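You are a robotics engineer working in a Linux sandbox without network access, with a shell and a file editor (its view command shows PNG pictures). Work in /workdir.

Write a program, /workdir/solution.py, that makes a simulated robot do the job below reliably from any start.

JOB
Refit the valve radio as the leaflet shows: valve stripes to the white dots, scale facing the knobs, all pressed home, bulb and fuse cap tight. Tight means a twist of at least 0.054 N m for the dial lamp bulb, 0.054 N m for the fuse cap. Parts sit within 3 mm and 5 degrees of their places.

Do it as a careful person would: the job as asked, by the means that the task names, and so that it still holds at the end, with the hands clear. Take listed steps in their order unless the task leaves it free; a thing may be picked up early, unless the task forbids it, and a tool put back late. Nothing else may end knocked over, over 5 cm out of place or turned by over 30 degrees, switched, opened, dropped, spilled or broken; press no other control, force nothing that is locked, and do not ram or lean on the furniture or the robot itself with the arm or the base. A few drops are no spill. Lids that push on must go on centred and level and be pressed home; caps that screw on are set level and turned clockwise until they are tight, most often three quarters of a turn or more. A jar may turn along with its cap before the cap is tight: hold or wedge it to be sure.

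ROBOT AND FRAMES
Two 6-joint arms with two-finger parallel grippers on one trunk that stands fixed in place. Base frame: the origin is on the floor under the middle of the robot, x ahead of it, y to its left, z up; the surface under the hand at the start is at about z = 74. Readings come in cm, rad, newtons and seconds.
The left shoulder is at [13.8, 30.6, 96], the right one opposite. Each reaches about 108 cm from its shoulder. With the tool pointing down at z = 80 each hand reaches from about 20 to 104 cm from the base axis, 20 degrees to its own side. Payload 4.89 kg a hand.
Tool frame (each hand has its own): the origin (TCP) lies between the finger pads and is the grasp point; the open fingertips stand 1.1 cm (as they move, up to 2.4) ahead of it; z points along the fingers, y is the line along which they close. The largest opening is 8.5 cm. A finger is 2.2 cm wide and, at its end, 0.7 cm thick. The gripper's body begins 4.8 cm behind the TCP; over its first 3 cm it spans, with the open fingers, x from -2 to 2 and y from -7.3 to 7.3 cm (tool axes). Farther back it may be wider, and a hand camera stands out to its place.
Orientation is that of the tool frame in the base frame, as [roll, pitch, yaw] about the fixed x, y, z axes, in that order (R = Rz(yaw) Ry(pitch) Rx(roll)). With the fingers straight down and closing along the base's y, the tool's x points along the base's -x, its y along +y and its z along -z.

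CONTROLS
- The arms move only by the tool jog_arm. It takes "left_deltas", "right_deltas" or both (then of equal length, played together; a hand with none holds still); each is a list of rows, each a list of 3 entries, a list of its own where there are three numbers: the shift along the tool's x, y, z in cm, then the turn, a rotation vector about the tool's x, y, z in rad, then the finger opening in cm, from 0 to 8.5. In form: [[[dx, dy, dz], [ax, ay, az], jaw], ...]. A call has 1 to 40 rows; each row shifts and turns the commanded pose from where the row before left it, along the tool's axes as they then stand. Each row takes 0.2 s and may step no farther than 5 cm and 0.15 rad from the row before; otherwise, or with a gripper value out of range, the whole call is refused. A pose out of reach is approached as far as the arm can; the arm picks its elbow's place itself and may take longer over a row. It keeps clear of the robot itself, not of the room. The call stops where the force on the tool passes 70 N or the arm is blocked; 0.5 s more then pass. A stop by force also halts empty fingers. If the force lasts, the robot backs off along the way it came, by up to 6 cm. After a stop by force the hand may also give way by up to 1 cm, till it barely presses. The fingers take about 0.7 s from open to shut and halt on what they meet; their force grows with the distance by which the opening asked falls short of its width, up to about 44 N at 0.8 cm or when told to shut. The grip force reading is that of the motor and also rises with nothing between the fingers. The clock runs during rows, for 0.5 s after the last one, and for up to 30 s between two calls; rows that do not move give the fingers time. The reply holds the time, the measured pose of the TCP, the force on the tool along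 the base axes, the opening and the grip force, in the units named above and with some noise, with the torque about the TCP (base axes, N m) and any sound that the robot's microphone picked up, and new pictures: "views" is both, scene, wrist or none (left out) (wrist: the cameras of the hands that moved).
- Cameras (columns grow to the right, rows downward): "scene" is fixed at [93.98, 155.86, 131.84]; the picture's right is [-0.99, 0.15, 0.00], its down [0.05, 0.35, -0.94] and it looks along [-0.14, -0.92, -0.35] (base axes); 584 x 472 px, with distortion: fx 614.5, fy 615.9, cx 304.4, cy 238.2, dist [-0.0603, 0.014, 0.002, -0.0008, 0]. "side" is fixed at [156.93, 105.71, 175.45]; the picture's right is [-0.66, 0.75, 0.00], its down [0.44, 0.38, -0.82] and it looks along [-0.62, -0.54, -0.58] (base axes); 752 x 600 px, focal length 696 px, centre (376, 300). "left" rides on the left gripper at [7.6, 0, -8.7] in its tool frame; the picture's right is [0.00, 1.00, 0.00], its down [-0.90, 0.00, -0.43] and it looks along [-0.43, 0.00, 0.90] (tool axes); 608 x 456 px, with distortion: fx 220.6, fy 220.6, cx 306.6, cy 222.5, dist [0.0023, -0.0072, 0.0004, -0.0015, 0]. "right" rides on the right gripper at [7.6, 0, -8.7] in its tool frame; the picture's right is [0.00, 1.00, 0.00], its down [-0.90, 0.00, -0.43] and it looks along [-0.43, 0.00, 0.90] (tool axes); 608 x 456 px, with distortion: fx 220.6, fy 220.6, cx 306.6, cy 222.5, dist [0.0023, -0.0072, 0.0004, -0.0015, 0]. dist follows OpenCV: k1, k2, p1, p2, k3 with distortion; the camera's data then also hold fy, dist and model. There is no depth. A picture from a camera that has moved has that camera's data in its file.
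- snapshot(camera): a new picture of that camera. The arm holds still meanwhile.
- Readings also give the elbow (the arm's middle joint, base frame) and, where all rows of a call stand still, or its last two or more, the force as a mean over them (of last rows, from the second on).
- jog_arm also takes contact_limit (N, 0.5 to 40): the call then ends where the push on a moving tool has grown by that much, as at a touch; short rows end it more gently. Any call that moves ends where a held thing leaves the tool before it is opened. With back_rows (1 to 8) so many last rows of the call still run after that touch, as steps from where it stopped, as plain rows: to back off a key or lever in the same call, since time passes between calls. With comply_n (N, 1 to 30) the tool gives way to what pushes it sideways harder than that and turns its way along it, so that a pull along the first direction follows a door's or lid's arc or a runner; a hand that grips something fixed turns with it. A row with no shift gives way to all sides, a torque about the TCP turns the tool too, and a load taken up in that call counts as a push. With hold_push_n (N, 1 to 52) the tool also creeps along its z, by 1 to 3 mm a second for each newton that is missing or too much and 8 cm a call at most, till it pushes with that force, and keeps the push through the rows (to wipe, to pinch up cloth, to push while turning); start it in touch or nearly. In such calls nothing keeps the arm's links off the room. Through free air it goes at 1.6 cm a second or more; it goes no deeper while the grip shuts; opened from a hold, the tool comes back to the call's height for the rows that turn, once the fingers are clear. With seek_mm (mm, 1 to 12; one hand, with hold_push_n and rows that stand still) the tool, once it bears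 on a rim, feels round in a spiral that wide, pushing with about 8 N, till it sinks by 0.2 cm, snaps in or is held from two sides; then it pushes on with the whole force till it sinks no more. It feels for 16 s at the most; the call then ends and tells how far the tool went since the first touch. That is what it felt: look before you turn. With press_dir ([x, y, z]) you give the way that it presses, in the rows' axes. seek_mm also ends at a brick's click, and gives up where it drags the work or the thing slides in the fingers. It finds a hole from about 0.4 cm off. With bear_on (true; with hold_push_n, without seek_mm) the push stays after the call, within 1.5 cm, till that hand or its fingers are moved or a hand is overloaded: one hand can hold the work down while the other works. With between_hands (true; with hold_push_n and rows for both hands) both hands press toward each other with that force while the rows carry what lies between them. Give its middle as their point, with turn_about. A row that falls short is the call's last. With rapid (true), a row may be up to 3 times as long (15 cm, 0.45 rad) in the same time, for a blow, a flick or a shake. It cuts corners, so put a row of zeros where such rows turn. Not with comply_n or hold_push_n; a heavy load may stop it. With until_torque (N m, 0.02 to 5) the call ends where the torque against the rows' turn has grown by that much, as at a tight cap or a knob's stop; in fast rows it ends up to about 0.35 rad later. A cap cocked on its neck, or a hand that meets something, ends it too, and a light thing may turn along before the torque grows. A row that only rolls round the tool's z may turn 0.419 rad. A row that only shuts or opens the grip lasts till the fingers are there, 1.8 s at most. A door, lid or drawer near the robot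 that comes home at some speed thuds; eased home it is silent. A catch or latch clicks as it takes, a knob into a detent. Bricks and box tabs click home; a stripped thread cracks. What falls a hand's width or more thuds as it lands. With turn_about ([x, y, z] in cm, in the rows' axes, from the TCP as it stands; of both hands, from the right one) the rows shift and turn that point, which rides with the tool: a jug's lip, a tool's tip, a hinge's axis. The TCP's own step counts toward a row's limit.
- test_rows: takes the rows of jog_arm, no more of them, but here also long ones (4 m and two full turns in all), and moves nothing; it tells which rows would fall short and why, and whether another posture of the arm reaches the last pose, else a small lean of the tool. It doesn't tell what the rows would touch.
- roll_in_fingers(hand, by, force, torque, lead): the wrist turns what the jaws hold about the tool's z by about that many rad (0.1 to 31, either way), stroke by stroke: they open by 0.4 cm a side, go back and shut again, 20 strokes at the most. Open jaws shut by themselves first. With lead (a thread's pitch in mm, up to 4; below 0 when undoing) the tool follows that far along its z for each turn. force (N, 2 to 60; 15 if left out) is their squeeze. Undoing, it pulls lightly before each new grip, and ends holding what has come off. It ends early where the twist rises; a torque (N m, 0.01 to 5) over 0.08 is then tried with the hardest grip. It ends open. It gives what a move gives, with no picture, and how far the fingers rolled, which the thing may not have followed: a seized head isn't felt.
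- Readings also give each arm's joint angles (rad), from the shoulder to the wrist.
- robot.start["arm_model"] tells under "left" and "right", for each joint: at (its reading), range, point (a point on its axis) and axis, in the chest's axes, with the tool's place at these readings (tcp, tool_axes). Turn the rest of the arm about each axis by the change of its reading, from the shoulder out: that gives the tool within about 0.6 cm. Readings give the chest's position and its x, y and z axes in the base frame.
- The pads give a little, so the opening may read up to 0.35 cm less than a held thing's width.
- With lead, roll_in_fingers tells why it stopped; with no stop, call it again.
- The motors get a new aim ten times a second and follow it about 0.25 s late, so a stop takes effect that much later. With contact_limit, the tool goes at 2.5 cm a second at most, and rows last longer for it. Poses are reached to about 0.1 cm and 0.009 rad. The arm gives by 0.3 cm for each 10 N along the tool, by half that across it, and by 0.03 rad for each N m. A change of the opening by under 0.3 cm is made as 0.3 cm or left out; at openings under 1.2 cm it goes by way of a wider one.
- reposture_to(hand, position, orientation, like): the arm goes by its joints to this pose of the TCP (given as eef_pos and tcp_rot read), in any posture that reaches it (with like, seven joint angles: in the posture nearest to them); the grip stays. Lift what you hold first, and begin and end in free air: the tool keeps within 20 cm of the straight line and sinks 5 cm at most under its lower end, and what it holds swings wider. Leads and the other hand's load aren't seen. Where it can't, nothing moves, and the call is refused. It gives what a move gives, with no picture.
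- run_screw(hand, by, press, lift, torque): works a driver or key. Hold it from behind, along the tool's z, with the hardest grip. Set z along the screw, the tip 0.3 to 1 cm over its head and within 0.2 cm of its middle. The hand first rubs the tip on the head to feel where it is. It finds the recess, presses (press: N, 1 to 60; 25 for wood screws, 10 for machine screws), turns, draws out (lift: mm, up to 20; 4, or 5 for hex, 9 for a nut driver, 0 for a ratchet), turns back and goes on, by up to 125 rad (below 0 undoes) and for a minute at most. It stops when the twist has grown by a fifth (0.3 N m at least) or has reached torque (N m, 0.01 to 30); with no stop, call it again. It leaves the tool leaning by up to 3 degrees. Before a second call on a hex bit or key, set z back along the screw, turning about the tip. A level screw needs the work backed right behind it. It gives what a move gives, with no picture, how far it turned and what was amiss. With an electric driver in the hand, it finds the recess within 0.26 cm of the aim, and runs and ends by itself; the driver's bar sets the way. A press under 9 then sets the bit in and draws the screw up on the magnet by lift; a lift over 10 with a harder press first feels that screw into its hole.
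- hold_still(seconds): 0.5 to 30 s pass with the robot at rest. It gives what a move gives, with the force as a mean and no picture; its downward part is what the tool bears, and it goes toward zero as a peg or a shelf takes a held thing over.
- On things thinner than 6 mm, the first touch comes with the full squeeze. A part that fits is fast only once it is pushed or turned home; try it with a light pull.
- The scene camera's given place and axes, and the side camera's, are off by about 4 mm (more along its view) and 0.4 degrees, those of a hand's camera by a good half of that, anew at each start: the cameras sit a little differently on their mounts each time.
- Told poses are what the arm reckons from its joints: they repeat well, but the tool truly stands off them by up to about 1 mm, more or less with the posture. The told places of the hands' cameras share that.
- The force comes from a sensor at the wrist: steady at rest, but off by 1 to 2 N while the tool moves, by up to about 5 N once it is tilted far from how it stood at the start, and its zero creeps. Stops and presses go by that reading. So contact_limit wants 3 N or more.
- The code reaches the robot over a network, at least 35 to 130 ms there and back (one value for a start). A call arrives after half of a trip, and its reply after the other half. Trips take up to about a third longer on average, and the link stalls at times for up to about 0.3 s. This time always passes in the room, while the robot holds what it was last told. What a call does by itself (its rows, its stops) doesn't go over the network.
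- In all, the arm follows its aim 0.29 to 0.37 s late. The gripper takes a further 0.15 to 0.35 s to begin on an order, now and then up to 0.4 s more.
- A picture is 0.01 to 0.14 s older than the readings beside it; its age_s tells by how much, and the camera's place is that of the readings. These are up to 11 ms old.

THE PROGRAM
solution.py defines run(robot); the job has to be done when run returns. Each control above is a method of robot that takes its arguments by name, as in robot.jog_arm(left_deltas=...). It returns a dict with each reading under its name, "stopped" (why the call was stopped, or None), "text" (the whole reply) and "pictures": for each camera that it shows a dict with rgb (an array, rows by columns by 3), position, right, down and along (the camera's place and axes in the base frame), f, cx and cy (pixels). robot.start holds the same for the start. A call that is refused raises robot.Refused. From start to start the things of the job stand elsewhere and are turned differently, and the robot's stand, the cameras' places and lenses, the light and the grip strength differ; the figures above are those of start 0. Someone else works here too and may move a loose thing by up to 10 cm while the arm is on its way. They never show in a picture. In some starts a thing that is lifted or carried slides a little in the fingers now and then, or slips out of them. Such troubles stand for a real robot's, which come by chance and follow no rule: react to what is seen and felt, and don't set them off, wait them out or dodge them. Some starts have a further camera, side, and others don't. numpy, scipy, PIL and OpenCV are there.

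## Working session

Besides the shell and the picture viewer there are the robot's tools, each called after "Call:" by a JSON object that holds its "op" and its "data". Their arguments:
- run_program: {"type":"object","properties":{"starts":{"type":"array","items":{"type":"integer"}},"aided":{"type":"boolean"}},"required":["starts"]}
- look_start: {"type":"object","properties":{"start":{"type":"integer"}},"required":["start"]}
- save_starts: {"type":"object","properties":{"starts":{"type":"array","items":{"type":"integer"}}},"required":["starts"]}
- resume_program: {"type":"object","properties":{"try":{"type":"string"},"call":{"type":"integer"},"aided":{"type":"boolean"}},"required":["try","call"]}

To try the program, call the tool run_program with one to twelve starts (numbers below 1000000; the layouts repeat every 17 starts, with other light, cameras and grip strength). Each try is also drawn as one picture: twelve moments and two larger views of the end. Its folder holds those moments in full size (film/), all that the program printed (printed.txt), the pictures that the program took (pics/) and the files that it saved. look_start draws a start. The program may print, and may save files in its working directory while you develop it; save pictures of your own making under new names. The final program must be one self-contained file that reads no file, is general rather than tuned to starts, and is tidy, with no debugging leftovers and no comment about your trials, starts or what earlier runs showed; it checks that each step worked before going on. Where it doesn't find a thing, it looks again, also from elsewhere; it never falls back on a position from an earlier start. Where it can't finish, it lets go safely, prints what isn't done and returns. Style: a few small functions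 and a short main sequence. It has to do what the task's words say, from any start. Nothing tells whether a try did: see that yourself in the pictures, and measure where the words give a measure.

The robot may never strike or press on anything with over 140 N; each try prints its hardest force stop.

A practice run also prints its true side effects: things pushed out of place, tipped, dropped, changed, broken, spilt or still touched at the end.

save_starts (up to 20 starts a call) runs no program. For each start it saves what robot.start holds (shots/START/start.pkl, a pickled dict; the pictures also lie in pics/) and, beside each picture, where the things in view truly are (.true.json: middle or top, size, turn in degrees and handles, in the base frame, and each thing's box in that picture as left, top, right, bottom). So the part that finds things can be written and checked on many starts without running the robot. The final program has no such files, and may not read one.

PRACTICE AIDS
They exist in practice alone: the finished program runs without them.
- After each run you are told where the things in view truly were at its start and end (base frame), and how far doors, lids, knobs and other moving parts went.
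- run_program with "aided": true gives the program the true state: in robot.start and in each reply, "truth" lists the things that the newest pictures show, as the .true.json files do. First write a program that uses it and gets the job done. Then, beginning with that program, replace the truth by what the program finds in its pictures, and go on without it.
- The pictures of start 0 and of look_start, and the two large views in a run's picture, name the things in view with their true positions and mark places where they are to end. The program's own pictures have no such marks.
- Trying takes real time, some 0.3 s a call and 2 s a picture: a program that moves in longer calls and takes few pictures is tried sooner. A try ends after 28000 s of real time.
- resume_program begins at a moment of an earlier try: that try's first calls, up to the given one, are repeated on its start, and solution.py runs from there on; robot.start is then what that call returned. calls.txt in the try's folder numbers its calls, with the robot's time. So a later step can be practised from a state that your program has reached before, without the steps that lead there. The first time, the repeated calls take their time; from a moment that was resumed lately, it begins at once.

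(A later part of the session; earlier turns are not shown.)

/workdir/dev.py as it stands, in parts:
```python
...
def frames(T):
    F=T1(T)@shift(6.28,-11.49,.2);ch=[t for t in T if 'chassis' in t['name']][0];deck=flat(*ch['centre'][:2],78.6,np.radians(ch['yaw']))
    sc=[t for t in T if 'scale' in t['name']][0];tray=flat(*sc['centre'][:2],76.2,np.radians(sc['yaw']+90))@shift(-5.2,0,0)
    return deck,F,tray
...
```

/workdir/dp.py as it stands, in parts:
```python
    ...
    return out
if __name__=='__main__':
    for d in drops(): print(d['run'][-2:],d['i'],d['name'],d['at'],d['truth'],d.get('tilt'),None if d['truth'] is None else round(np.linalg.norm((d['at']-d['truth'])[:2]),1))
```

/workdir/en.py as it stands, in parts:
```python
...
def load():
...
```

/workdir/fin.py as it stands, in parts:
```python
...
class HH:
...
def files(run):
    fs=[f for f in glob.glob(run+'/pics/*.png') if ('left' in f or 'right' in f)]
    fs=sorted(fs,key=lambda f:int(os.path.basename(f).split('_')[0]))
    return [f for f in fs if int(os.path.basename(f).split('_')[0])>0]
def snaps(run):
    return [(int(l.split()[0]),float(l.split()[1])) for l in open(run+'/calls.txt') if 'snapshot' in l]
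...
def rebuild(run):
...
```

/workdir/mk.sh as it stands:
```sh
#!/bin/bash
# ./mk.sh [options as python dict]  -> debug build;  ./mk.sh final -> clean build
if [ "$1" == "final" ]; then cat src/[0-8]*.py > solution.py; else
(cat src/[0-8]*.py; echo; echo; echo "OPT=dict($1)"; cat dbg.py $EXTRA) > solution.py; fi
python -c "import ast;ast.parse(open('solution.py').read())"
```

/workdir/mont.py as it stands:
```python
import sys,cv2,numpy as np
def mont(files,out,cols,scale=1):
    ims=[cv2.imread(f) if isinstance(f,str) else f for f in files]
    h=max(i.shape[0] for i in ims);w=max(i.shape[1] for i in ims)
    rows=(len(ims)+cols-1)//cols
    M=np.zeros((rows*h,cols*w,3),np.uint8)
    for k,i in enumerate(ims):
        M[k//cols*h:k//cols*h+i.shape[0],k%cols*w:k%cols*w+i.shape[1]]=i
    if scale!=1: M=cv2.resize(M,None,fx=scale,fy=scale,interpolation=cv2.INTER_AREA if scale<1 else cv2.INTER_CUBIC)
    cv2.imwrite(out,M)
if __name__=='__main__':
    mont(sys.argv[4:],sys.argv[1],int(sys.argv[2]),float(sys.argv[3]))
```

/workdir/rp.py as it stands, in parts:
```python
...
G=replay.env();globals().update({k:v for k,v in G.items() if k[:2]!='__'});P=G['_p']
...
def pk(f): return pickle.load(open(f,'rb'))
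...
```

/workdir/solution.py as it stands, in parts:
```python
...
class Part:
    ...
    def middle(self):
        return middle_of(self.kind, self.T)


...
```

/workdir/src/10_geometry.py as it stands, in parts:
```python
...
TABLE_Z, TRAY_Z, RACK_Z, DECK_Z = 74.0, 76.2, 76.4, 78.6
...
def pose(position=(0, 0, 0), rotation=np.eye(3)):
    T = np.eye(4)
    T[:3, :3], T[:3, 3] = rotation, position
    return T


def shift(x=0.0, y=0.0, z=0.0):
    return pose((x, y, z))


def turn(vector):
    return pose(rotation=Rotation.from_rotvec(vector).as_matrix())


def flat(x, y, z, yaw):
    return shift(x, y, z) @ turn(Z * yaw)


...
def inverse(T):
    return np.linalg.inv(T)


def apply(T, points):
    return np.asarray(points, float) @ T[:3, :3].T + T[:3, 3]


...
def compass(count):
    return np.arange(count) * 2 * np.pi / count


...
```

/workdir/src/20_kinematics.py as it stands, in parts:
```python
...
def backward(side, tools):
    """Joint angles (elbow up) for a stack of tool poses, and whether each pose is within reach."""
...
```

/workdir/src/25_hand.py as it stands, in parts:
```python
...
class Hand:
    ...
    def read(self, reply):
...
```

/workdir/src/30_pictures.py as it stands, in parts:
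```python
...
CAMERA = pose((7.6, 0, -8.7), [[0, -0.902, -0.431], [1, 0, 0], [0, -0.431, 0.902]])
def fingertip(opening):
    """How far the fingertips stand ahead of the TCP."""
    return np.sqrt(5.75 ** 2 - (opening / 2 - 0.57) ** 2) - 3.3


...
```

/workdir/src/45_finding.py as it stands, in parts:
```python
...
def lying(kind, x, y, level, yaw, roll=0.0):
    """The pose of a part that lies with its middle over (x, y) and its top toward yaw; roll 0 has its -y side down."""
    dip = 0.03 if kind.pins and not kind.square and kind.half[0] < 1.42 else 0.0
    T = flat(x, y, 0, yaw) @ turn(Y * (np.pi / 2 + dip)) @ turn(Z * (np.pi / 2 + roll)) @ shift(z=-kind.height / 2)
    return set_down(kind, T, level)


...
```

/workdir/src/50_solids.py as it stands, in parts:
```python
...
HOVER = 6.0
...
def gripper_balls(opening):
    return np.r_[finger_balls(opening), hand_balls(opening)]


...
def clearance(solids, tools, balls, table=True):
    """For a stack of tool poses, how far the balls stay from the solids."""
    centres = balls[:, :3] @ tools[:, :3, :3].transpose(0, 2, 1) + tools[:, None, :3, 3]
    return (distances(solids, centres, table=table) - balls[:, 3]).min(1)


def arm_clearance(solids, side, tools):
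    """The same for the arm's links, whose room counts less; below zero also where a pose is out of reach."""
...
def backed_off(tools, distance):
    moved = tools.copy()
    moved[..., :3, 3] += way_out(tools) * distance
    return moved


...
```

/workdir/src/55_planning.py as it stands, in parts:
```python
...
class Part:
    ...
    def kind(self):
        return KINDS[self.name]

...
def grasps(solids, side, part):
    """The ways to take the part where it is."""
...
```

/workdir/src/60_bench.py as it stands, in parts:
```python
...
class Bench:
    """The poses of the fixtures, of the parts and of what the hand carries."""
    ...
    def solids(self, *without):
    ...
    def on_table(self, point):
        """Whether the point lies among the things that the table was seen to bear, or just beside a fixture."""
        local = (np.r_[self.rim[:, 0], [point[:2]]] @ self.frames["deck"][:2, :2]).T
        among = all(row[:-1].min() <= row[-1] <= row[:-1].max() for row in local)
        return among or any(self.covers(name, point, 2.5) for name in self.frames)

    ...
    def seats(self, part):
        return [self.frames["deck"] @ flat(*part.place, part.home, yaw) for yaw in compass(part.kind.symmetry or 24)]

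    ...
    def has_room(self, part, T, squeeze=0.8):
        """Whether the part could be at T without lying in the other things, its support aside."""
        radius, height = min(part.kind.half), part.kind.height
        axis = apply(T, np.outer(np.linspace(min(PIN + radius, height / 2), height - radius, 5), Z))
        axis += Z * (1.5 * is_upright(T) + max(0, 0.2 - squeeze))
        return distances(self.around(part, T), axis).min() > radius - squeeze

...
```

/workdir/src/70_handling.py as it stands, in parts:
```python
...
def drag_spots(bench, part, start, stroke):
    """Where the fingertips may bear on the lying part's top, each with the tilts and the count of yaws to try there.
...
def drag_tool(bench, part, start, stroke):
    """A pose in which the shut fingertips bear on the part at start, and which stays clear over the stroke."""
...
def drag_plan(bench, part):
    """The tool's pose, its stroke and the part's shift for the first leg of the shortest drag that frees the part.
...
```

```bash
cd /workdir && ls runs/038_start136/film/ && python - <<'E' 2>&1 | tail -40
import cv2,glob,numpy as np,json,os
fs=sorted(glob.glob('runs/038_start136/film/*.png'))
ims=[]
for f in fs[:12]:
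    im=cv2.imread(f); c=im[230:360,20:200]; c=cv2.resize(c,None,fx=1.75,fy=1.75); cv2.putText(c,os.path.basename(f)[:-4],(3,14),0,.45,(0,255,255),1); ims.append(c)
cv2.imwrite('v/f136.png',np.vstack([np.hstack(ims[i:i+4]) for i in (0,4,8)]))
E
python - <<'E' 2>&1 | tail -70
from fin import *
run='runs/038_start136'
fs=files(run);S=snaps(run)
print(len(fs),len(S))
for (n,t),f in zip(S,fs):
    p=json.load(open(f[:-3]+'json'))
    T=pose(p['position'],np.c_[p['right'],p['down'],p['along']])@inverse(CAMERA)
    if T[0,3]>92 and n<960: print(n,t,os.path.basename(f),T[:3,3].round(1),T[:3,2].round(2))
E
```

```text
00_0s.png
01_58s.png
02_129s.png
03_202s.png
04_279s.png
05_439s.png
06_618s.png
07_902s.png
08_1067s.png
09_1320s.png
10_1567s.png
11_1853s.png
172 172
43 67.0 052_left.png [98.5 39.3 96.7] [ 0.34 -0.04 -0.94]
51 76.2 061_left.png [97.2 56.7 95.7] [ 0.34  0.05 -0.94]
53 78.4 064_left.png [103.7  45.6  95.6] [ 0.34  0.01 -0.94]
55 110.5 067_left.png [103.4  45.8  89.6] [ 0.34 -0.01 -0.94]
57 112.8 069_left.png [101.9  53.3  89.3] [ 0.34  0.03 -0.94]
59 121.8 072_left.png [106.   47.5  89.3] [ 0.5  -0.   -0.87]
72 139.9 087_left.png [94.1 28.7 93. ] [ 0.36 -0.36 -0.86]
270 424.4 305_left.png [101.7  47.   90.1] [ 0.34  0.03 -0.94]
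272 426.5 307_left.png [100.2  58.3  89.8] [ 0.34  0.06 -0.94]
274 434.3 309_left.png [104.2  55.9  82.3] [ 0.34  0.36 -0.87]
334 533.1 373_left.png [93.1 66.4 89. ] [-0. -0. -1.]
338 553.0 378_left.png [95.3 65.  82.2] [ 0.18  0.19 -0.97]
578 1018.5 629_left.png [95.4 44.8 87. ] [ 0.   -0.01 -1.  ]
580 1023.1 631_left.png [93.4 54.3 87. ] [-0. -0. -1.]
582 1026.2 633_left.png [94.9 43.5 87.1] [-0.  0. -1.]
655 1145.0 708_left.png [95.5 44.7 87.6] [-0.   -0.01 -1.  ]
690 1205.2 744_left.png [102.8  30.2  90.1] [ 0.34 -0.03 -0.94]
692 1207.2 746_left.png [103.   41.6  90.1] [ 0.34  0.01 -0.94]
700 1232.6 754_left.png [103.8  36.5  90.1] [ 0.34 -0.03 -0.94]
702 1234.8 756_left.png [103.1  44.2  89.6] [ 0.35  0.   -0.94]
705 1256.0 760_left.png [107.1  38.1  83.1] [ 0.46  0.44 -0.77]
770 1359.4 826_left.png [95.5 44.9 87.9] [-0. -0. -1.]
772 1364.0 828_left.png [93.5 54.3 87.9] [ 0. -0. -1.]
774 1367.1 830_left.png [95.  43.7 87.9] [ 0.  0. -1.]
859 1540.3 917_left.png [94.5 52.2 87. ] [-0. -0. -1.]
890 1601.3 949_left.png [104.1  29.9  89.8] [ 0.34 -0.06 -0.94]
892 1603.3 951_left.png [110.1  40.8  89.4] [ 0.58 -0.03 -0.82]
894 1606.3 953_left.png [107.8  26.7  89.2] [ 0.56 -0.1  -0.82]
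896 1608.4 955_left.png [109.   37.7  89.3] [ 0.58 -0.05 -0.82]
900 1619.5 959_left.png [107.8  26.8  89.2] [ 0.56 -0.1  -0.82]
902 1621.5 961_left.png [109.   37.6  89.3] [ 0.58 -0.05 -0.82]
906 1632.5 965_left.png [107.8  26.8  89.2] [ 0.56 -0.1  -0.82]
908 1634.4 967_left.png [109.1  37.6  89.3] [ 0.57 -0.05 -0.82]
928 1669.0 988_left.png [92.5 39.8 89.8] [ 0.34 -0.02 -0.94]
936 1678.0 996_left.png [93.7 60.2 89.7] [ 0.33  0.06 -0.94]
938 1680.2 998_left.png [104.3  49.1  89.6] [ 0.34  0.02 -0.94]
940 1685.0 1000_left.png [107.7  26.7  89. ] [ 0.57 -0.1  -0.82]
942 1687.0 1002_left.png [109.1  37.6  89.3] [ 0.57 -0.05 -0.82]
946 1698.1 1006_left.png [107.8  26.8  89.2] [ 0.57 -0.09 -0.82]
948 1700.1 1008_left.png [109.1  37.6  89.3] [ 0.57 -0.05 -0.82]
952 1711.2 1012_left.png [107.7  26.8  89.1] [ 0.57 -0.1  -0.82]
954 1713.1 1014_left.png [109.1  37.6  89.4] [ 0.58 -0.04 -0.82]
```

View /workdir/v/f136.png

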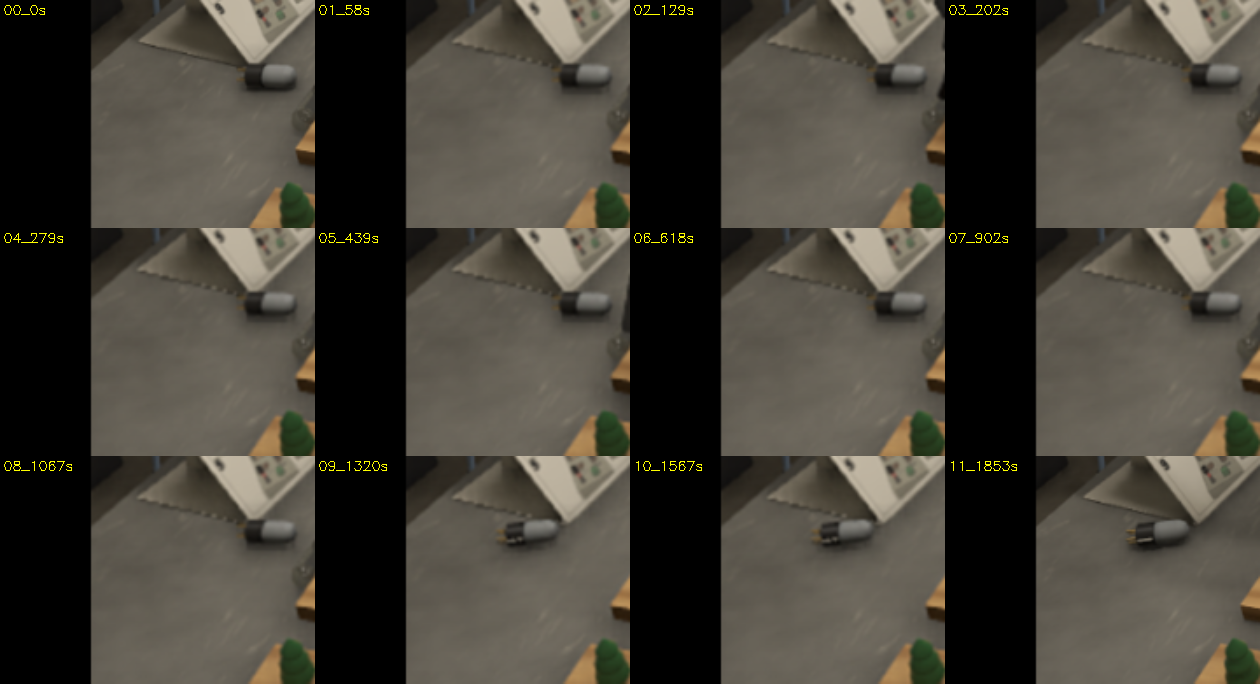

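```bash
cd /workdir && sed -n 686,716p runs/038_start136/calls.txt | cut -c1-150 | tr '\n' ';'; ls runs/038_start136/pics | awk -F_ '$1>735 && $1<790' | grep png | tr '\n' ' '; python - <<'E' 2>&1 | tail -40
import cv2,glob,numpy as np,json,os
fs=[f for f in sorted(glob.glob('runs/038_start136/pics/*left.png'),key=lambda f:int(os.path.basename(f).split('_')[0])) if 743<int(os.path.basename(f).split('_')[0])<790][:6]
ims=[]
for f in fs:
    im=cv2.imread(f)[20:400,60:550].copy(); cv2.putText(im,os.path.basename(f)[:-4],(3,14),0,.5,(0,255,255),1); ims.append(im)
while len(ims)<6: ims.append(ims[0]*0)
cv2.imwrite('v/w136.png',np.vstack([np.hstack(ims[i:i+3]) for i in (0,3)]))
E
```

```text
686 1196.9 s jog_arm;687 1198.6 s jog_arm;688 1200.2 s jog_arm;689 1205.1 s jog_arm;690 1205.2 s snapshot;691 1207.1 s jog_arm;692 1207.2 s snapshot;693 1215.6 s jog_arm;694 1217.0 s jog_arm;695 1218.1 s hold_still;696 1220.6 s jog_arm;697 1225.5 s jog_arm;698 1226.9 s jog_arm;699 1232.6 s jog_arm;700 1232.6 s snapshot;701 1234.8 s jog_arm;702 1234.8 s snapshot;703 1253.7 s jog_arm;704 1256.0 s jog_arm;705 1256.0 s snapshot;706 1257.1 s jog_arm;707 1258.2 s jog_arm;708 1259.2 s jog_arm;709 1260.2 s jog_arm;710 1263.7 s jog_arm;711 1264.7 s jog_arm;712 1265.8 s jog_arm;713 1267.0 s jog_arm;714 1268.3 s jog_arm;715 1270.2 s jog_arm;716 1271.4 s jog_arm;744_left.png 746_left.png 754_left.png 756_left.png 760_left.png 785_left.png 787_left.png 789_left.png 
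```

View /workdir/v/w136.png

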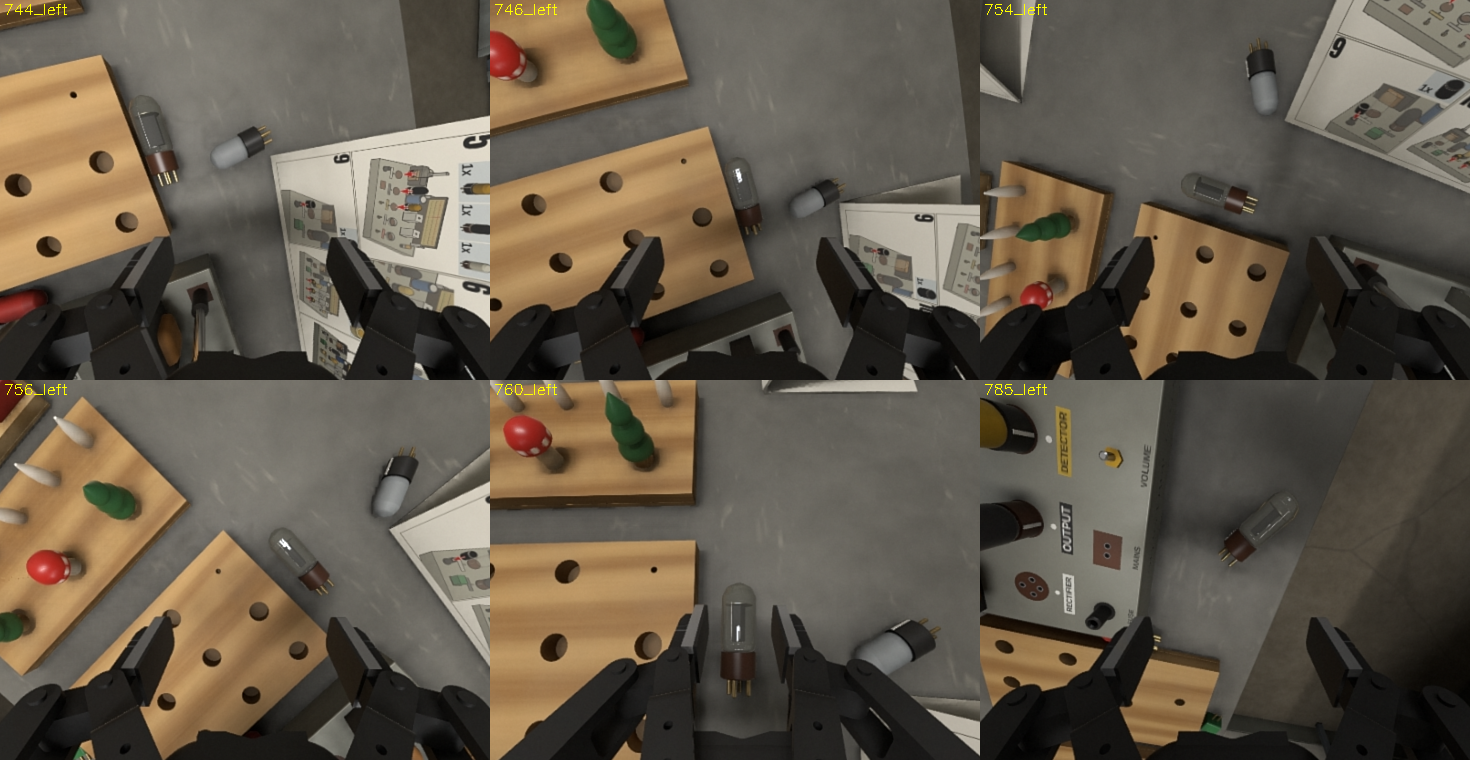

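```bash
cd /workdir && python - <<'E' 2>&1 | tail -40
from fin import *
run='runs/038_start136'
def bp(n,px,z=75.4):
    p=json.load(open(f'{run}/pics/{n}_left.json'));u,v=px[0]+60,px[1]+20
    d=np.array(p['along'])+np.array(p['right'])*(u-p['cx'])/p['f']+np.array(p['down'])*(v-p['cy'])/p['f'];o=np.array(p['position'])
    return (o+d*(z-o[2])/d[2]).round(1)
for n,a,b,r1,r2 in [(744,(213,160),(262,136),(143,96),(166,174)),(746,(791-490,212),(835-490,186),(735-490,158),(750-490,226)),(754,(1267-980,113),(1260-980,48),(1181-980,184),(1247-980,204)),(756,(382,517-380),(405,455-380),(275,530-380),(324,584-380)),(760,(855-490,660-380),(925-490,630-380),(739-490,583-380),(738-490,681-380))]:
    print(n,'amp top',bp(n,a),'base',bp(n,b),'| rect top',bp(n,r1),'base',bp(n,r2))
print(open(run+'/calls.txt').read().split('\n')[692:699])
E
sed -n '/^def inspect/,/^def /p' src/65_looking.py; sed -n '/^def grasps/,/^def /p' src/55_planning.py
```

```text
744 amp top [107.4  33.6  75.4] base [112.4  30.   75.4] | rect top [109.6  42.5  75.4] base [103.7  37.3  75.4]
746 amp top [107.1  33.5  75.4] base [112.6  30.   75.4] | rect top [109.5  42.6  75.4] base [103.4  37.2  75.4]
754 amp top [112.4  29.2  75.4] base [118.5  26.9  75.4] | rect top [110.3  41.6  75.4] base [104.6  35.8  75.4]
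756 amp top [112.2  29.2  75.4] base [118.8  27.   75.4] | rect top [110.8  41.   75.4] base [104.8  35.4  75.4]
760 amp top [112.8  30.   75.4] base [118.9  27.1  75.4] | rect top [110.9  41.5  75.4] base [104.9  35.9  75.4]
['693 1215.6 s jog_arm', '694 1217.0 s jog_arm', '695 1218.1 s hold_still', '696 1220.6 s jog_arm', '697 1225.5 s jog_arm', '698 1226.9 s jog_arm', '699 1232.6 s jog_arm']
def inspect(bench, part):
    """Finds the part's pose with its roll, and the poses of its neighbours; gives the pictures."""
    views = locate(bench, part)
    for other in bench.loose_parts(part):
        if np.linalg.norm(other.middle - part.middle) < 11:
            T, rating = best_fit(views, other.kind, other.T, bench.solids(other))
            other.T = T if rating > 0.45 and not is_upright(T) else other.T
    if part.kind.square or not part.kind.symmetry:
        part.roll_known = True
    elif is_upright(part.T) and part.kind.symmetry == 1:
        find_stripe(bench, part, views)
    elif not is_upright(part.T):
        roll = pin_roll(views, part.kind, part.T) if part.kind.symmetry == 2 else None
        part.T, part.roll_known = part.T @ turn(Z * (roll or 0)), roll is not None
    return views


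def grasps(solids, side, part):
    """The ways to take the part where it is."""
    found = []
    for roll, axis in rolls(part):
        stack, costs, firm, family = holds(part.kind, axis) if axis < 2 else end_holds(part.kind)
        stack, width = turn(Z * roll) @ stack, part.kind.widths[axis]
        tools = part.T @ stack
        joints, usable = backward(side, tools)
        costs = costs + strain(joints) / 2 + (tools[:, 2, 1] / 0.35) ** 2 + staleness(part, tools)
        usable &= (tools[:, 2, 2] < -0.45) & (abs(tools[:, 2, 1]) < 0.4) & (joints[:, 2] < 2.6)
        usable[usable] = clearance(solids, tools[usable], finger_balls(width)[::6]) > 0
        left, best = np.flatnonzero(usable), {}
        for slack, penalty in ((0.7, 0.0), (0.4, 0.3), (0.2, 1.2)):
            room = approach_clearance(solids, side, tools[left], width + 2 * slack)
            for i, free in zip(left[room > 0], room[room > 0]):
                cost = costs[i] + penalty + 4 * max(0, 0.2 - free)
                if family[i] not in best or cost < best[family[i]].cost:
                    best[family[i]] = Grasp(stack[i], width, slack, cost, firm[i])
            left = left[room < 0.1]
        found += best.values()
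    return found


def pairings(solids, side, part, options, goals, goal_costs=0.0):
```

```bash
cd /workdir && ./mk.sh "upto=19,troubles=6,until=3500" && cat > a136.py <<'E'
from fin import *
import pickle,time
G['_log']=lambda *a:None
run='runs/038_start136'
b,H,F=rebuild(run)
for p in b.parts: print(p.name,None if p.T is None else p.middle.round(1))
import copyreg
for h in H.values(): h.look=None;h.play=None
pickle.dump(dict(frames=b.frames,parts=[(p.T) for p in b.parts],d={k:v for k,v in b.__dict__.items() if k not in('parts','hand','hands','frames')}),open('b136.pkl','wb'))
print(b.__dict__.keys())
E
time python a136.py 2>&1 | tail -30; cp bak/solution_038.py solution.py; sed -n '/^class Bench/,$p' src/60_bench.py | head -120
```

```text
Traceback (most recent call last):
  File "/workdir/dbg.py", line 52, in g
    if after: _log(name+' ->',after(r,*a,**k))
                              ~~~~~^^^^^^^^^^
  File "<string>", line 2, in <lambda>
AttributeError: 'NoneType' object has no attribute 'truth'
class Bench:
    """The poses of the fixtures, of the parts and of what the hand carries."""

    def __init__(self, hand):
        self.hand, self.parts, self.frames = hand, leaflet_parts(), {}
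        self.load, self.grasp = None, None
        self.bystanders = []  # solids for what stands on the spare tray
        self.mirages = []  # (name, pose) of finds that were not borne out
        self.rim = None  # the outline of all that the table was seen to bear
        self.surveys = 0

    def solids(self, *without):
        parts = [part for part in self.parts if part.T is not None and part not in without]
        found = self.bystanders + [body(part.kind, part.T) for part in parts]
        for name, T in self.frames.items():
            if name == "leaflet":
                found.append(block(T @ LEAFLET_SHEET, (-21.5, 21.5), (0, 30.5), (-3, 0.5)))
            else:
                found += deck_solids(T) if name == "deck" else [slab(T, *FIXTURES[name][3:])]
        return found

    def loose_parts(self, *without):
        return [part for part in self.parts if part.T is not None and not part.fitted and part not in without]

    def is_holding(self):
        if self.load is None or "left the tool" in self.hand.stopped:
            return False
        return self.hand.opening > max(self.grasp.width - 0.35, self.grasp.width / 2)

    def boards(self):
        """The known ones of the fixtures that carry the job's parts."""
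        return [name for name in ("deck", "rack", "tray") if name in self.frames]

    def covers(self, name, points, margin=0.0):
        local, (width, depth) = abs(apply(inverse(self.frames[name]), points)), FIXTURES[name][3:]
        return (local[..., 0] < width / 2 + margin) & (local[..., 1] < depth / 2 + margin)

    def floor(self, points):
        """The level on which a part would rest at each point; not a number where none can be."""
        near = np.any([self.covers(name, points, 24) for name in self.boards()], 0)
        levels = np.where(near, TABLE_Z, np.nan)
        for name in set(self.frames) - {"leaflet"}:
            levels[self.covers(name, points)] = np.nan if name == "spare" else FIXTURES[name][2]
        if "leaflet" in self.frames:
            local = apply(inverse(self.frames["leaflet"]), points)
            levels[(abs(local[..., 0]) < 21) & (local[..., 1] > 0) & (local[..., 1] < 30)] = np.nan
        return levels

    def on_table(self, point):
        """Whether the point lies among the things that the table was seen to bear, or just beside a fixture."""
        local = (np.r_[self.rim[:, 0], [point[:2]]] @ self.frames["deck"][:2, :2]).T
        among = all(row[:-1].min() <= row[-1] <= row[:-1].max() for row in local)
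        return among or any(self.covers(name, point, 2.5) for name in self.frames)

    def free_spots(self, part):
        """A few points, on the table and on the rack, with room to lay a part down."""
        grid = apply(self.frames["deck"], area(0, 0, 80, 80, 1.5)) * (1, 1, 0) + TABLE_Z * Z
        grid = grid[[cv2.pointPolygonTest(self.rim, tuple(point), True) > 2 for point in grid[:, :2].tolist()]]
        overhead = distances(self.solids(part), grid + 8 * Z, 20).clip(0, 8)
        room = overhead / 4 + distances(self.solids(part), grid + 1.5 * Z, table=False)
        room -= 0.3 * (np.linalg.norm((grid - shoulder(self.hand.side))[:, :2], axis=1) - 80).clip(0)
        chosen = []
        for point in grid[np.argsort(-room)][:np.sum(room > 5)]:
            if len(chosen) < 4 and all(np.linalg.norm(point - other) > 7 for other in chosen):
                chosen.append(point)
        return chosen + [apply(self.frames["rack"], RACK_FLAT)]

    def stands(self, part):
        """The poses in which the rack or the tray holds such a part."""
        if part.kind.pins:
            holes = {"aerial": [AERIAL_HOLE], "plug": RACK_HOLES + [PLUG_HOLE]}.get(part.name, RACK_HOLES)
            return [self.frames["rack"] @ shift(*hole, -PIN) for hole in holes]
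        return [self.frames["tray"] @ T for T in TRAY_STANDS[part.name]]

    def seats(self, part):
        return [self.frames["deck"] @ flat(*part.place, part.home, yaw) for yaw in compass(part.kind.symmetry or 24)]

    def around(self, part, T):
        """The solids other than the part and what it would cover at T."""
        covered = [other for other in self.parts if other.fitted and other.name != part.name and is_upright(T)
                   and np.linalg.norm((other.T - T)[:2, 3]) < 0.8 and other.kind.half[0] < part.kind.half[0] - 0.5]
        return self.solids(part, *covered)

    def has_room(self, part, T, squeeze=0.8):
        """Whether the part could be at T without lying in the other things, its support aside."""
        radius, height = min(part.kind.half), part.kind.height
        axis = apply(T, np.outer(np.linspace(min(PIN + radius, height / 2), height - radius, 5), Z))
        axis += Z * (1.5 * is_upright(T) + max(0, 0.2 - squeeze))
        return distances(self.around(part, T), axis).min() > radius - squeeze

    def balance(self, views):
        """Takes each camera's white balance from the table round the fixtures, where it is a little shaded."""
        points = np.concatenate([apply(self.frames[name], border(0, 0, *np.add(FIXTURES[name][3:], margin)))
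                                 for name in self.boards() for margin in (6, 9)])
        points[:, 2] = TABLE_Z
        points = points[self.floor(points) == TABLE_Z]
        views = [view for view in views if view.shows(view.project(points)).sum() > 10]
        for hand in {view.hand for view in views}:
            hand.grey = 1.1 * bench_grey([view for view in views if view.hand is hand], points)

    def find_fixtures(self, chart, names):
        """Tells whether all of them are known afterwards. A tray that stands beside the rack is the spare one."""
        points = plane_points(np.eye(4), chart.xs, chart.ys)
        for name in names:
            look, marks, z = FIXTURES[name][:3]
            allowed = np.full(points.shape[:2], True)
            if name in ("tray", "spare") and "rack" in self.frames:
                allowed = self.covers("rack", points, 20) == (name == "spare")
            for other in set(self.frames) - {name}:
                allowed &= ~self.covers(other, points, 5)
            fits = [(score, *fit_flat(chart.views, marks, flat(x, y, z, yaw)))
                    for score, x, y, yaw in chart.match(look, compass(90), 3, 10, allowed)
                    if score > (0.35 if name == "spare" else 0.55)]
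            if fits:
                self.frames[name] = max(fits, key=lambda fit: fit[0] + fit[2] / 2)[1]
        return set(names) <= set(self.frames)

    def find_bystanders(self, chart):
        """Whatever stands on the spare tray."""
        points = plane_points(np.eye(4), chart.xs, chart.ys)
real	0m6.854s
user	0m6.743s
sys	0m0.287s
```

```bash
cd /workdir && cat plain.py rp.py; sed -i 's/^from fin import \*/import plain\nfrom fin import */' a136.py; time python a136.py 2>&1 | tail -30
```

```text
import replay
_e=replay.env
def env(opt={}):
    import glob,os
    G={'__name__':'sol'}
    for f in sorted(glob.glob(os.environ.get('SRC','/workdir/src')+'/[0-8]*.py')): exec(compile(open(f).read(),f,'exec'),G)
    G['_p']=_e()['_p'];return G
replay.env=env
import replay,numpy as np,cv2,sys,pickle,glob,time
sys.tracebacklimit=-0 or 6
from mont import mont
G=replay.env();globals().update({k:v for k,v in G.items() if k[:2]!='__'});P=G['_p']
def label(im,t): im=im.copy();cv2.putText(im,str(t),(3,13),0,.42,(0,0,0),3);cv2.putText(im,str(t),(3,13),0,.42,(0,255,255),1);return im
def draw(view,items=(),zoom=3,half=None,centre=None,gamma=.7):
    im=(255*(view.rgb/255)**gamma).astype('u1')[:,:,::-1]
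    if half:
        c=np.round(view.project(np.array(centre,float))).astype(int);o=c-half
        im=cv2.warpAffine(im,np.array([[1.,0,-o[0]],[0,1,-o[1]]]),(2*half,2*half))
    else:o=np.zeros(2)
    im=cv2.resize(im,None,fx=zoom,fy=zoom,interpolation=cv2.INTER_CUBIC)
    for pieces,T in items:
        pts,n=outline(view,pieces,T)
        for u in (view.project(apply(T,pts))-o+.5)*zoom-.5:
            if 0<=u[0]<im.shape[1]-1 and 0<=u[1]<im.shape[0]-1: im[int(u[1]+.5),int(u[0]+.5)]=(0,255,0)
    return im
def pk(f): return pickle.load(open(f,'rb'))
def RUN(n,s=''): return glob.glob(f'runs/{n:03d}_start{s}'+('*' if s=='' else ''))[0]
def dr(view,items=(),zoom=4,half=50,centre=None,gamma=.7):
    im=draw(view,items,zoom,half,centre,gamma);m=(im==(0,255,0)).all(-1);im[cv2.dilate(m.astype('u1'),np.ones((2,2)))>0]=(0,255,0);return im
def ST(n,s,tag):
    run=RUN(n,s);return run,replay.state(G,run,tag)
aerial [106.3  47.5  80.1]
scale [48.7  0.8 81.2]
coil can [73.5 57.3 75.5]
coil can [104.1  56.   75.5]
capacitor [95.5 65.2 75.5]
bulb [54.3 23.  74.6]
detector [61.1 39.3 75.4]
output [71.3 51.5 75.5]
rectifier [106.1  39.9  75.5]
mixer [83.9 45.6 75.4]
amplifier [109.9  31.8  75.4]
screening can [64.7  2.5 79.5]
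screening can [60.8 -2.3 79.5]
fuse [48.7  8.7 76.4]
plug [83.8 65.3 75. ]
fuse cap [45.5 14.6 77.4]
knob [60.   6.2 77.1]
knob [54.3  7.5 77.1]
knob [56.5  1.8 77.1]
dict_keys(['hand', 'parts', 'frames', 'load', 'grasp', 'bystanders', 'mirages', 'rim', 'surveys'])
real	0m53.325s
user	0m53.163s
sys	0m0.457s
```

```bash
cd /workdir && cat > b136.py <<'E'
import plain
from fin import *
def load():
    D=pk('b136.pkl');h=HH('left');h.tool=pose([100,35,90],turn(X*np.pi)[:3,:3]);h.jaw=8.5
    b=Bench(h);b.frames=D['frames'];b.__dict__.update(D['d'])
    for i,(p,T) in enumerate(zip(b.parts,D['parts'])):
        p.T=T
        if i<10: p.T=b.seats(p)[0];p.fitted=True
    p=b.parts[10];p.T=lying(p.kind,115.7,28.4,TABLE_Z,np.radians(161));return b,p
if __name__=='__main__':
    b,p=load();print(p.T.round(2),p.middle);so=b.solids(p)
    print('leaflet',b.frames['leaflet'].round(2))
    print('grasps',len(grasps(so,1,p)))
    print('room',[b.has_room(p,shift(*(d*p.T[:3,2]))@p.T,0.3) for d in (0,1.5,3,5,7,10,13)])
    print('free',[[round(g.slack,1) for g in grasps(so,1,replace(p,T=shift(*(d*p.T[:3,2]))@p.T))][:5] for d in (0,1.5,3,5,7,10,13)])
    print('on table',[b.on_table(p.middle+d*p.T[:3,2]) for d in (0,1.5,3,5,7,10,13)])
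    for d in (1.5,5,10): print('tool',d,drag_tool(b,p,p.T,d*p.T[:3,2]))
    t=time.time();print(drag_plan(b,p),time.time()-t)
    for spot,tilts,yaws in drag_spots(b,p,p.T,1.5*p.T[:3,2]):
        leans = [turn(Y * -np.radians(tilt)) @ turn(X * np.pi) @ shift(1.1 * (tilt > 0), 0, -fingertip(0)) @ turn(Z * camera) for tilt in tilts for camera in (0, np.pi)]
        tools = (np.array([flat(*spot, yaw) for yaw in compass(yaws)])[:, None] @ leans).reshape(-1, 4, 4)
        ok=backward(1,tools)[1];print(spot,ok.sum())
        if ok.any():
            tt=tools[ok];a=arm_clearance(so,1,tt);a2=arm_clearance(so,1,backed_off(tt,HOVER));g=clearance(so,tt,gripper_balls(0.));print(np.c_[a,a2,g,np.degrees(np.arccos(-tt[:,2,2])),tt[:,:2,2],tt[:,2,0]][np.argsort(-np.minimum(a,g))][:8].round(2))
E
time python b136.py 2>&1 | tail -50; sed -n '/^def lying/,/^def /p' src/*.py | head; sed -n '/^def backward/,/^def /p' src/20*.py
```

```text
[[ -0.33  -0.03  -0.95 119.14]
 [ -0.95   0.01   0.33  27.22]
 [ -0.     1.    -0.03  75.52]
 [  0.     0.     0.     1.  ]] [115.7   28.4   75.41]
leaflet [[-0.78  0.63  0.   95.24]
 [-0.63 -0.78  0.   15.15]
 [ 0.    0.    1.   74.  ]
 [ 0.    0.    0.    1.  ]]
grasps 0
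room [np.True_, np.True_, np.True_, np.True_, np.True_, np.True_, np.False_]
free [[], [], [], [0.7, 0.7, 0.7, 0.7, 0.7], [0.7, 0.7, 0.7, 0.7, 0.7], [0.7, 0.7, 0.7, 0.7, 0.7], [0.7, 0.7, 0.7, 0.7, 0.7]]
on table [False, True, True, True, True, True, True]
tool 1.5 None
tool 5 None
tool 10 None
None 7.7568519115448
[116.59  28.09  76.87] 0
[116.59  28.09  76.87] 0
[116.59  28.09  76.87] 0
def lying(kind, x, y, level, yaw, roll=0.0):
    """The pose of a part that lies with its middle over (x, y) and its top toward yaw; roll 0 has its -y side down."""
    dip = 0.03 if kind.pins and not kind.square and kind.half[0] < 1.42 else 0.0
    T = flat(x, y, 0, yaw) @ turn(Y * (np.pi / 2 + dip)) @ turn(Z * (np.pi / 2 + roll)) @ shift(z=-kind.height / 2)
    return set_down(kind, T, level)


def middle_of(kind, T):
def lying_look(kind, z):
    """Bare metal is much like the table and counts little."""
def backward(side, tools):
    """Joint angles (elbow up) for a stack of tool poses, and whether each pose is within reach."""
    x, z = tools[:, :3, 0], tools[:, :3, 2]
    wrist = tools[:, :3, 3] - HAND * z - shoulder(side)
    radius = np.maximum(np.hypot(wrist[:, 0], wrist[:, 1]), SIDE_STEP)
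    azimuth = np.arctan2(wrist[:, 1], wrist[:, 0]) + side * np.arcsin(SIDE_STEP / radius)
    out, across = arm_plane(azimuth)
    swing = np.arccos(np.clip(-side * dot(z, across), -1, 1))
    lean = np.arctan2(dot(z, out), -z[:, 2])
    link = np.cos(lean)[:, None] * out + np.sin(lean)[:, None] * Z
    u, v = dot(wrist - WRIST * link, out), (wrist - WRIST * link)[:, 2]
    cosine = (u * u + v * v - UPPER_ARM ** 2 - FOREARM ** 2) / (2 * UPPER_ARM * FOREARM)
    bend = np.arccos(np.clip(cosine, -1, 1))
    lift = np.arctan2(u, v) - np.arctan2(FOREARM * np.sin(bend), UPPER_ARM + FOREARM * np.cos(bend))
    roll = np.arctan2(side * dot(np.cross(link, x), z), -dot(link, x))
    joints = np.stack([-side * azimuth, lift, bend, lean + lift + bend, swing, roll], -1)
    unfolded = (bend < 2.7) & (joints[:, 3] < 3.95) & (radius > 25)
    return joints, unfolded & (bend > 0.1) & (abs(roll) < ROLL_LIMIT) & (np.sin(swing) > 0.25)


real	0m9.736s
user	0m9.664s
sys	0m0.176s
```

```bash
cd /workdir && cat > c136.py <<'E'
from b136 import *
b,p=load();so=b.solids(p)
for q in b.parts: print(q.name,q.kind.height,q.kind.bands,q.kind.half,q.kind.square) if q.name in('amplifier','rectifier','output','capacitor','coil can','plug','bulb','aerial','knob','screening can','fuse') else 0
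for h in (2.6,4,5,5.5,6):
    spot=apply(p.T,Z*h);spot[2]=2*spot[2]-74
    leans = [turn(Y * -np.radians(tilt)) @ turn(X * np.pi) @ shift(1.1 * (tilt > 0), 0, -fingertip(0)) @ turn(Z * camera) for tilt in range(30,86,2) for camera in (0, np.pi)]
    tools = (np.array([flat(*spot, yaw) for yaw in compass(96)])[:, None] @ leans).reshape(-1, 4, 4)
    ok=backward(1,tools)[1];print(h,spot.round(1),ok.sum())
    if ok.any():
        tt=tools[ok];a=arm_clearance(so,1,tt);a2=arm_clearance(so,1,backed_off(tt,HOVER));g=clearance(so,tt,gripper_balls(0.));print(np.c_[a,a2,g,np.degrees(np.arccos(-tt[:,2,2])),tt[:,:2,2],tt[:,2,0],backward(1,tt)[0][:,2]][np.argsort(-np.minimum(a,g))][:5].round(2))
E
time python c136.py 2>&1 | tail -50; grep -n "UPPER_ARM\b.*=\|^HAND\|^WRIST\|HOVER =" src/*.py
```

```text
aerial 10.0 (('black dusk brown', 1.3, 4.24),) (0.75, 0.75) False
coil can 6.75 (('silver grey', 1.3, 6.75),) (1.48, 1.48) True
coil can 6.75 (('silver grey', 1.3, 6.75),) (1.48, 1.48) True
capacitor 7.05 (('blue', 1.3, 7.05),) (1.53, 1.53) False
bulb 2.87 (('amber', 0.95, 2.7),) (0.62, 0.62) False
output 8.45 (('brown', 1.3, 3.3), ('black dusk', 3.3, 7.949999999999999)) (1.47, 1.47) False
rectifier 9.08 (('brown', 1.3, 3.3), ('table grey silver paper brass', 3.3, 8.58)) (1.49, 1.49) False
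amplifier 7.28 (('black dusk', 1.3, 3.3), ('grey', 3.3, 6.78)) (1.32, 1.32) False
screening can 6.69 () (2.0, 2.0) False
screening can 6.69 () (2.0, 2.0) False
fuse 3.21 () (0.29, 0.29) False
plug 3.4 (('green', 1.3, 3.4),) (1.37, 1.0) True
knob 1.79 () (1.52, 1.52) False
knob 1.79 () (1.52, 1.52) False
knob 1.79 () (1.52, 1.52) False
2.6 [116.7  28.1  76.9] 0
4 [115.4  28.5  76.8] 0
5 [114.4  28.8  76.7] 0
5.5 [113.9  29.   76.7] 44
[[-1.55 -0.33 -0.19 54.    0.79 -0.16  0.81  0.1 ]
 [-1.55 -0.33 -0.19 54.    0.79 -0.16 -0.81  0.1 ]
 [-1.57 -0.73 -0.71 56.    0.81 -0.16 -0.83  0.16]
 [-1.62 -1.12 -1.17 58.    0.83 -0.17 -0.85  0.19]
 [-1.63 -1.5  -1.53 60.    0.85 -0.17 -0.87  0.2 ]]
6 [113.5  29.2  76.7] 105
[[-1.35  0.42  0.33 50.    0.75 -0.15  0.77  0.12]
 [-1.35  0.42  0.33 50.    0.75 -0.15 -0.77  0.12]
 [-1.39 -1.39  0.5  62.    0.82 -0.34  0.88  0.18]
 [-1.4   0.51 -0.05 50.    0.76 -0.1  -0.77  0.12]
 [-1.45 -1.31  0.5  60.    0.8  -0.33  0.87  0.18]]
src/20_kinematics.py:3:UPPER_ARM, FOREARM, SIDE_STEP, WRIST, HAND = 42.5, 39.2, 13.4, 10.0, 24.2
src/50_solids.py:3:HOVER = 6.0
real	0m0.695s
user	0m0.786s
sys	0m0.065s
```

```bash
cd /workdir && for f in runs/0[2-3]*_start*/printed.txt; do grep -H -i "slip\|left the\|fell\|dropped\|lost" $f | cut -c1-150; done | sed 's#runs/##;s#/printed.txt##' | tail -50; echo; for f in runs/03[4-8]*_start*/printed.txt; do grep -h -E "^[a-z ]+: " $f; done | cut -c1-90| sort | uniq -c | sort -rn | head -40
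```

```text
028_start11:plug: it slipped out of the fingers; trying again
029_start48:detector: it slipped out of the fingers
031_start61:capacitor: the arm was stopped on its way (stopped in row 13 (left hand): the held thing left the tool; the commanded pos
031_start61:output: the arm was stopped on its way (stopped in row 4 (left hand): the held thing left the tool; the commanded pose is
032_start73:fuse cap: the arm was stopped on its way (stopped in row 9 (right hand): the held thing left the tool; the commanded pose
032_start82:plug: the arm was stopped on its way (stopped in row 8 (left hand): the held thing left the tool; the commanded pose is n
034_start85:capacitor: the arm was stopped on its way (stopped in row 5 (left hand): the held thing left the tool; the commanded pose
034_start86:aerial: dropped
034_start86:aerial: it slipped out of the fingers
034_start86:coil can: dropped
034_start86:capacitor: dropped
034_start86:mixer: dropped
034_start86:screening can: dropped
034_start86:screening can: dropped
034_start86:plug: dropped
034_start86:fuse cap: dropped
034_start86:knob: dropped
034_start86:knob: dropped
034_start87:aerial: dropped
034_start87:coil can: dropped
034_start87:capacitor: dropped
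034_start87:mixer: dropped
034_start87:screening can: dropped
034_start89:aerial: dropped
034_start89:coil can: dropped
034_start89:capacitor: dropped
034_start89:mixer: dropped
034_start89:screening can: dropped
034_start89:screening can: dropped
034_start89:plug: dropped
034_start89:fuse cap: dropped
034_start89:knob: dropped
034_start89:knob: dropped
034_start93:aerial: dropped
034_start93:coil can: dropped
034_start93:capacitor: dropped
034_start93:mixer: dropped
034_start93:screening can: dropped
035_start104:fuse: it slipped out of the fingers
035_start105:capacitor: the arm was stopped on its way (stopped in row 1 (left hand): the held thing left the tool; the commanded pos
035_start105:bulb: the arm was stopped on its way (stopped in row 9 (left hand): the held thing left the tool; the commanded pose is 
035_start105:fuse: it slipped out of the fingers
035_start107:coil can: it slipped out of the fingers
035_start109:detector: it slipped out of the fingers
036_start113:output: the arm was stopped on its way (stopped in row 5 (left hand): the held thing left the tool; the commanded pose i
037_start131:output: the arm was stopped on its way (stopped in row 4 (left hand): the held thing left the tool; the commanded pose i
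037_start131:amplifier: the arm was stopped on its way (stopped in row 1 (left hand): the held thing left the tool; the commanded pos
037_start132:amplifier: it slipped out of the fingers
037_start133:output: the arm was stopped on its way (stopped in row 4 (left hand): the held thing left the tool; the commanded pose i

     20 scale: it does not show clearly
     19 output: it does not show clearly
     10 amplifier: the fingers can't get at it
      8 mixer: the fingers can't get at it
      7 screening can: it does not show clearly
      6 screening can: dropped
      4 screening can: it did not go in
      4 mixer: dropped
      4 knob: dropped
      4 coil can: dropped
      4 capacitor: it does not show clearly
      4 capacitor: dropped
      4 aerial: it does not show clearly
      4 aerial: dropped
      3 knob: the fingers did not close on it
      3 fuse cap: it did not get tight
      2 rectifier: the fingers did not close on it
      2 plug: dropped
      2 output: the arm was stopped on its way (stopped in row 4 (left hand): the held thing left 
      2 fuse: it slipped out of the fingers
      2 fuse cap: dropped
      2 coil can: the fingers met something on their way down
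      2 capacitor: the fingers met something on their way down
      2 capacitor: it is no longer where it was
      1 screening can: the fingers did not close on it
      1 screening can: it is no longer where it was
      1 rectifier: it is no longer where it was
      1 plug: the arm touched something
      1 plug: it is no longer where it was
      1 plug: it does not sit home
      1 output: the fingers met something on their way down
      1 output: the arm was stopped on its way (stopped in row 5 (left hand): the held thing left 
      1 fuse cap: it does not show clearly
      1 detector: the fingers did not close on it
      1 detector: it slipped out of the fingers
      1 coil can: the fingers did not close on it
      1 coil can: it slipped out of the fingers
      1 coil can: it is no longer where it was
      1 capacitor: the fingertips did not find it
      1 capacitor: the arm was stopped on its way (stopped in row 5 (left hand): the held thing le
```

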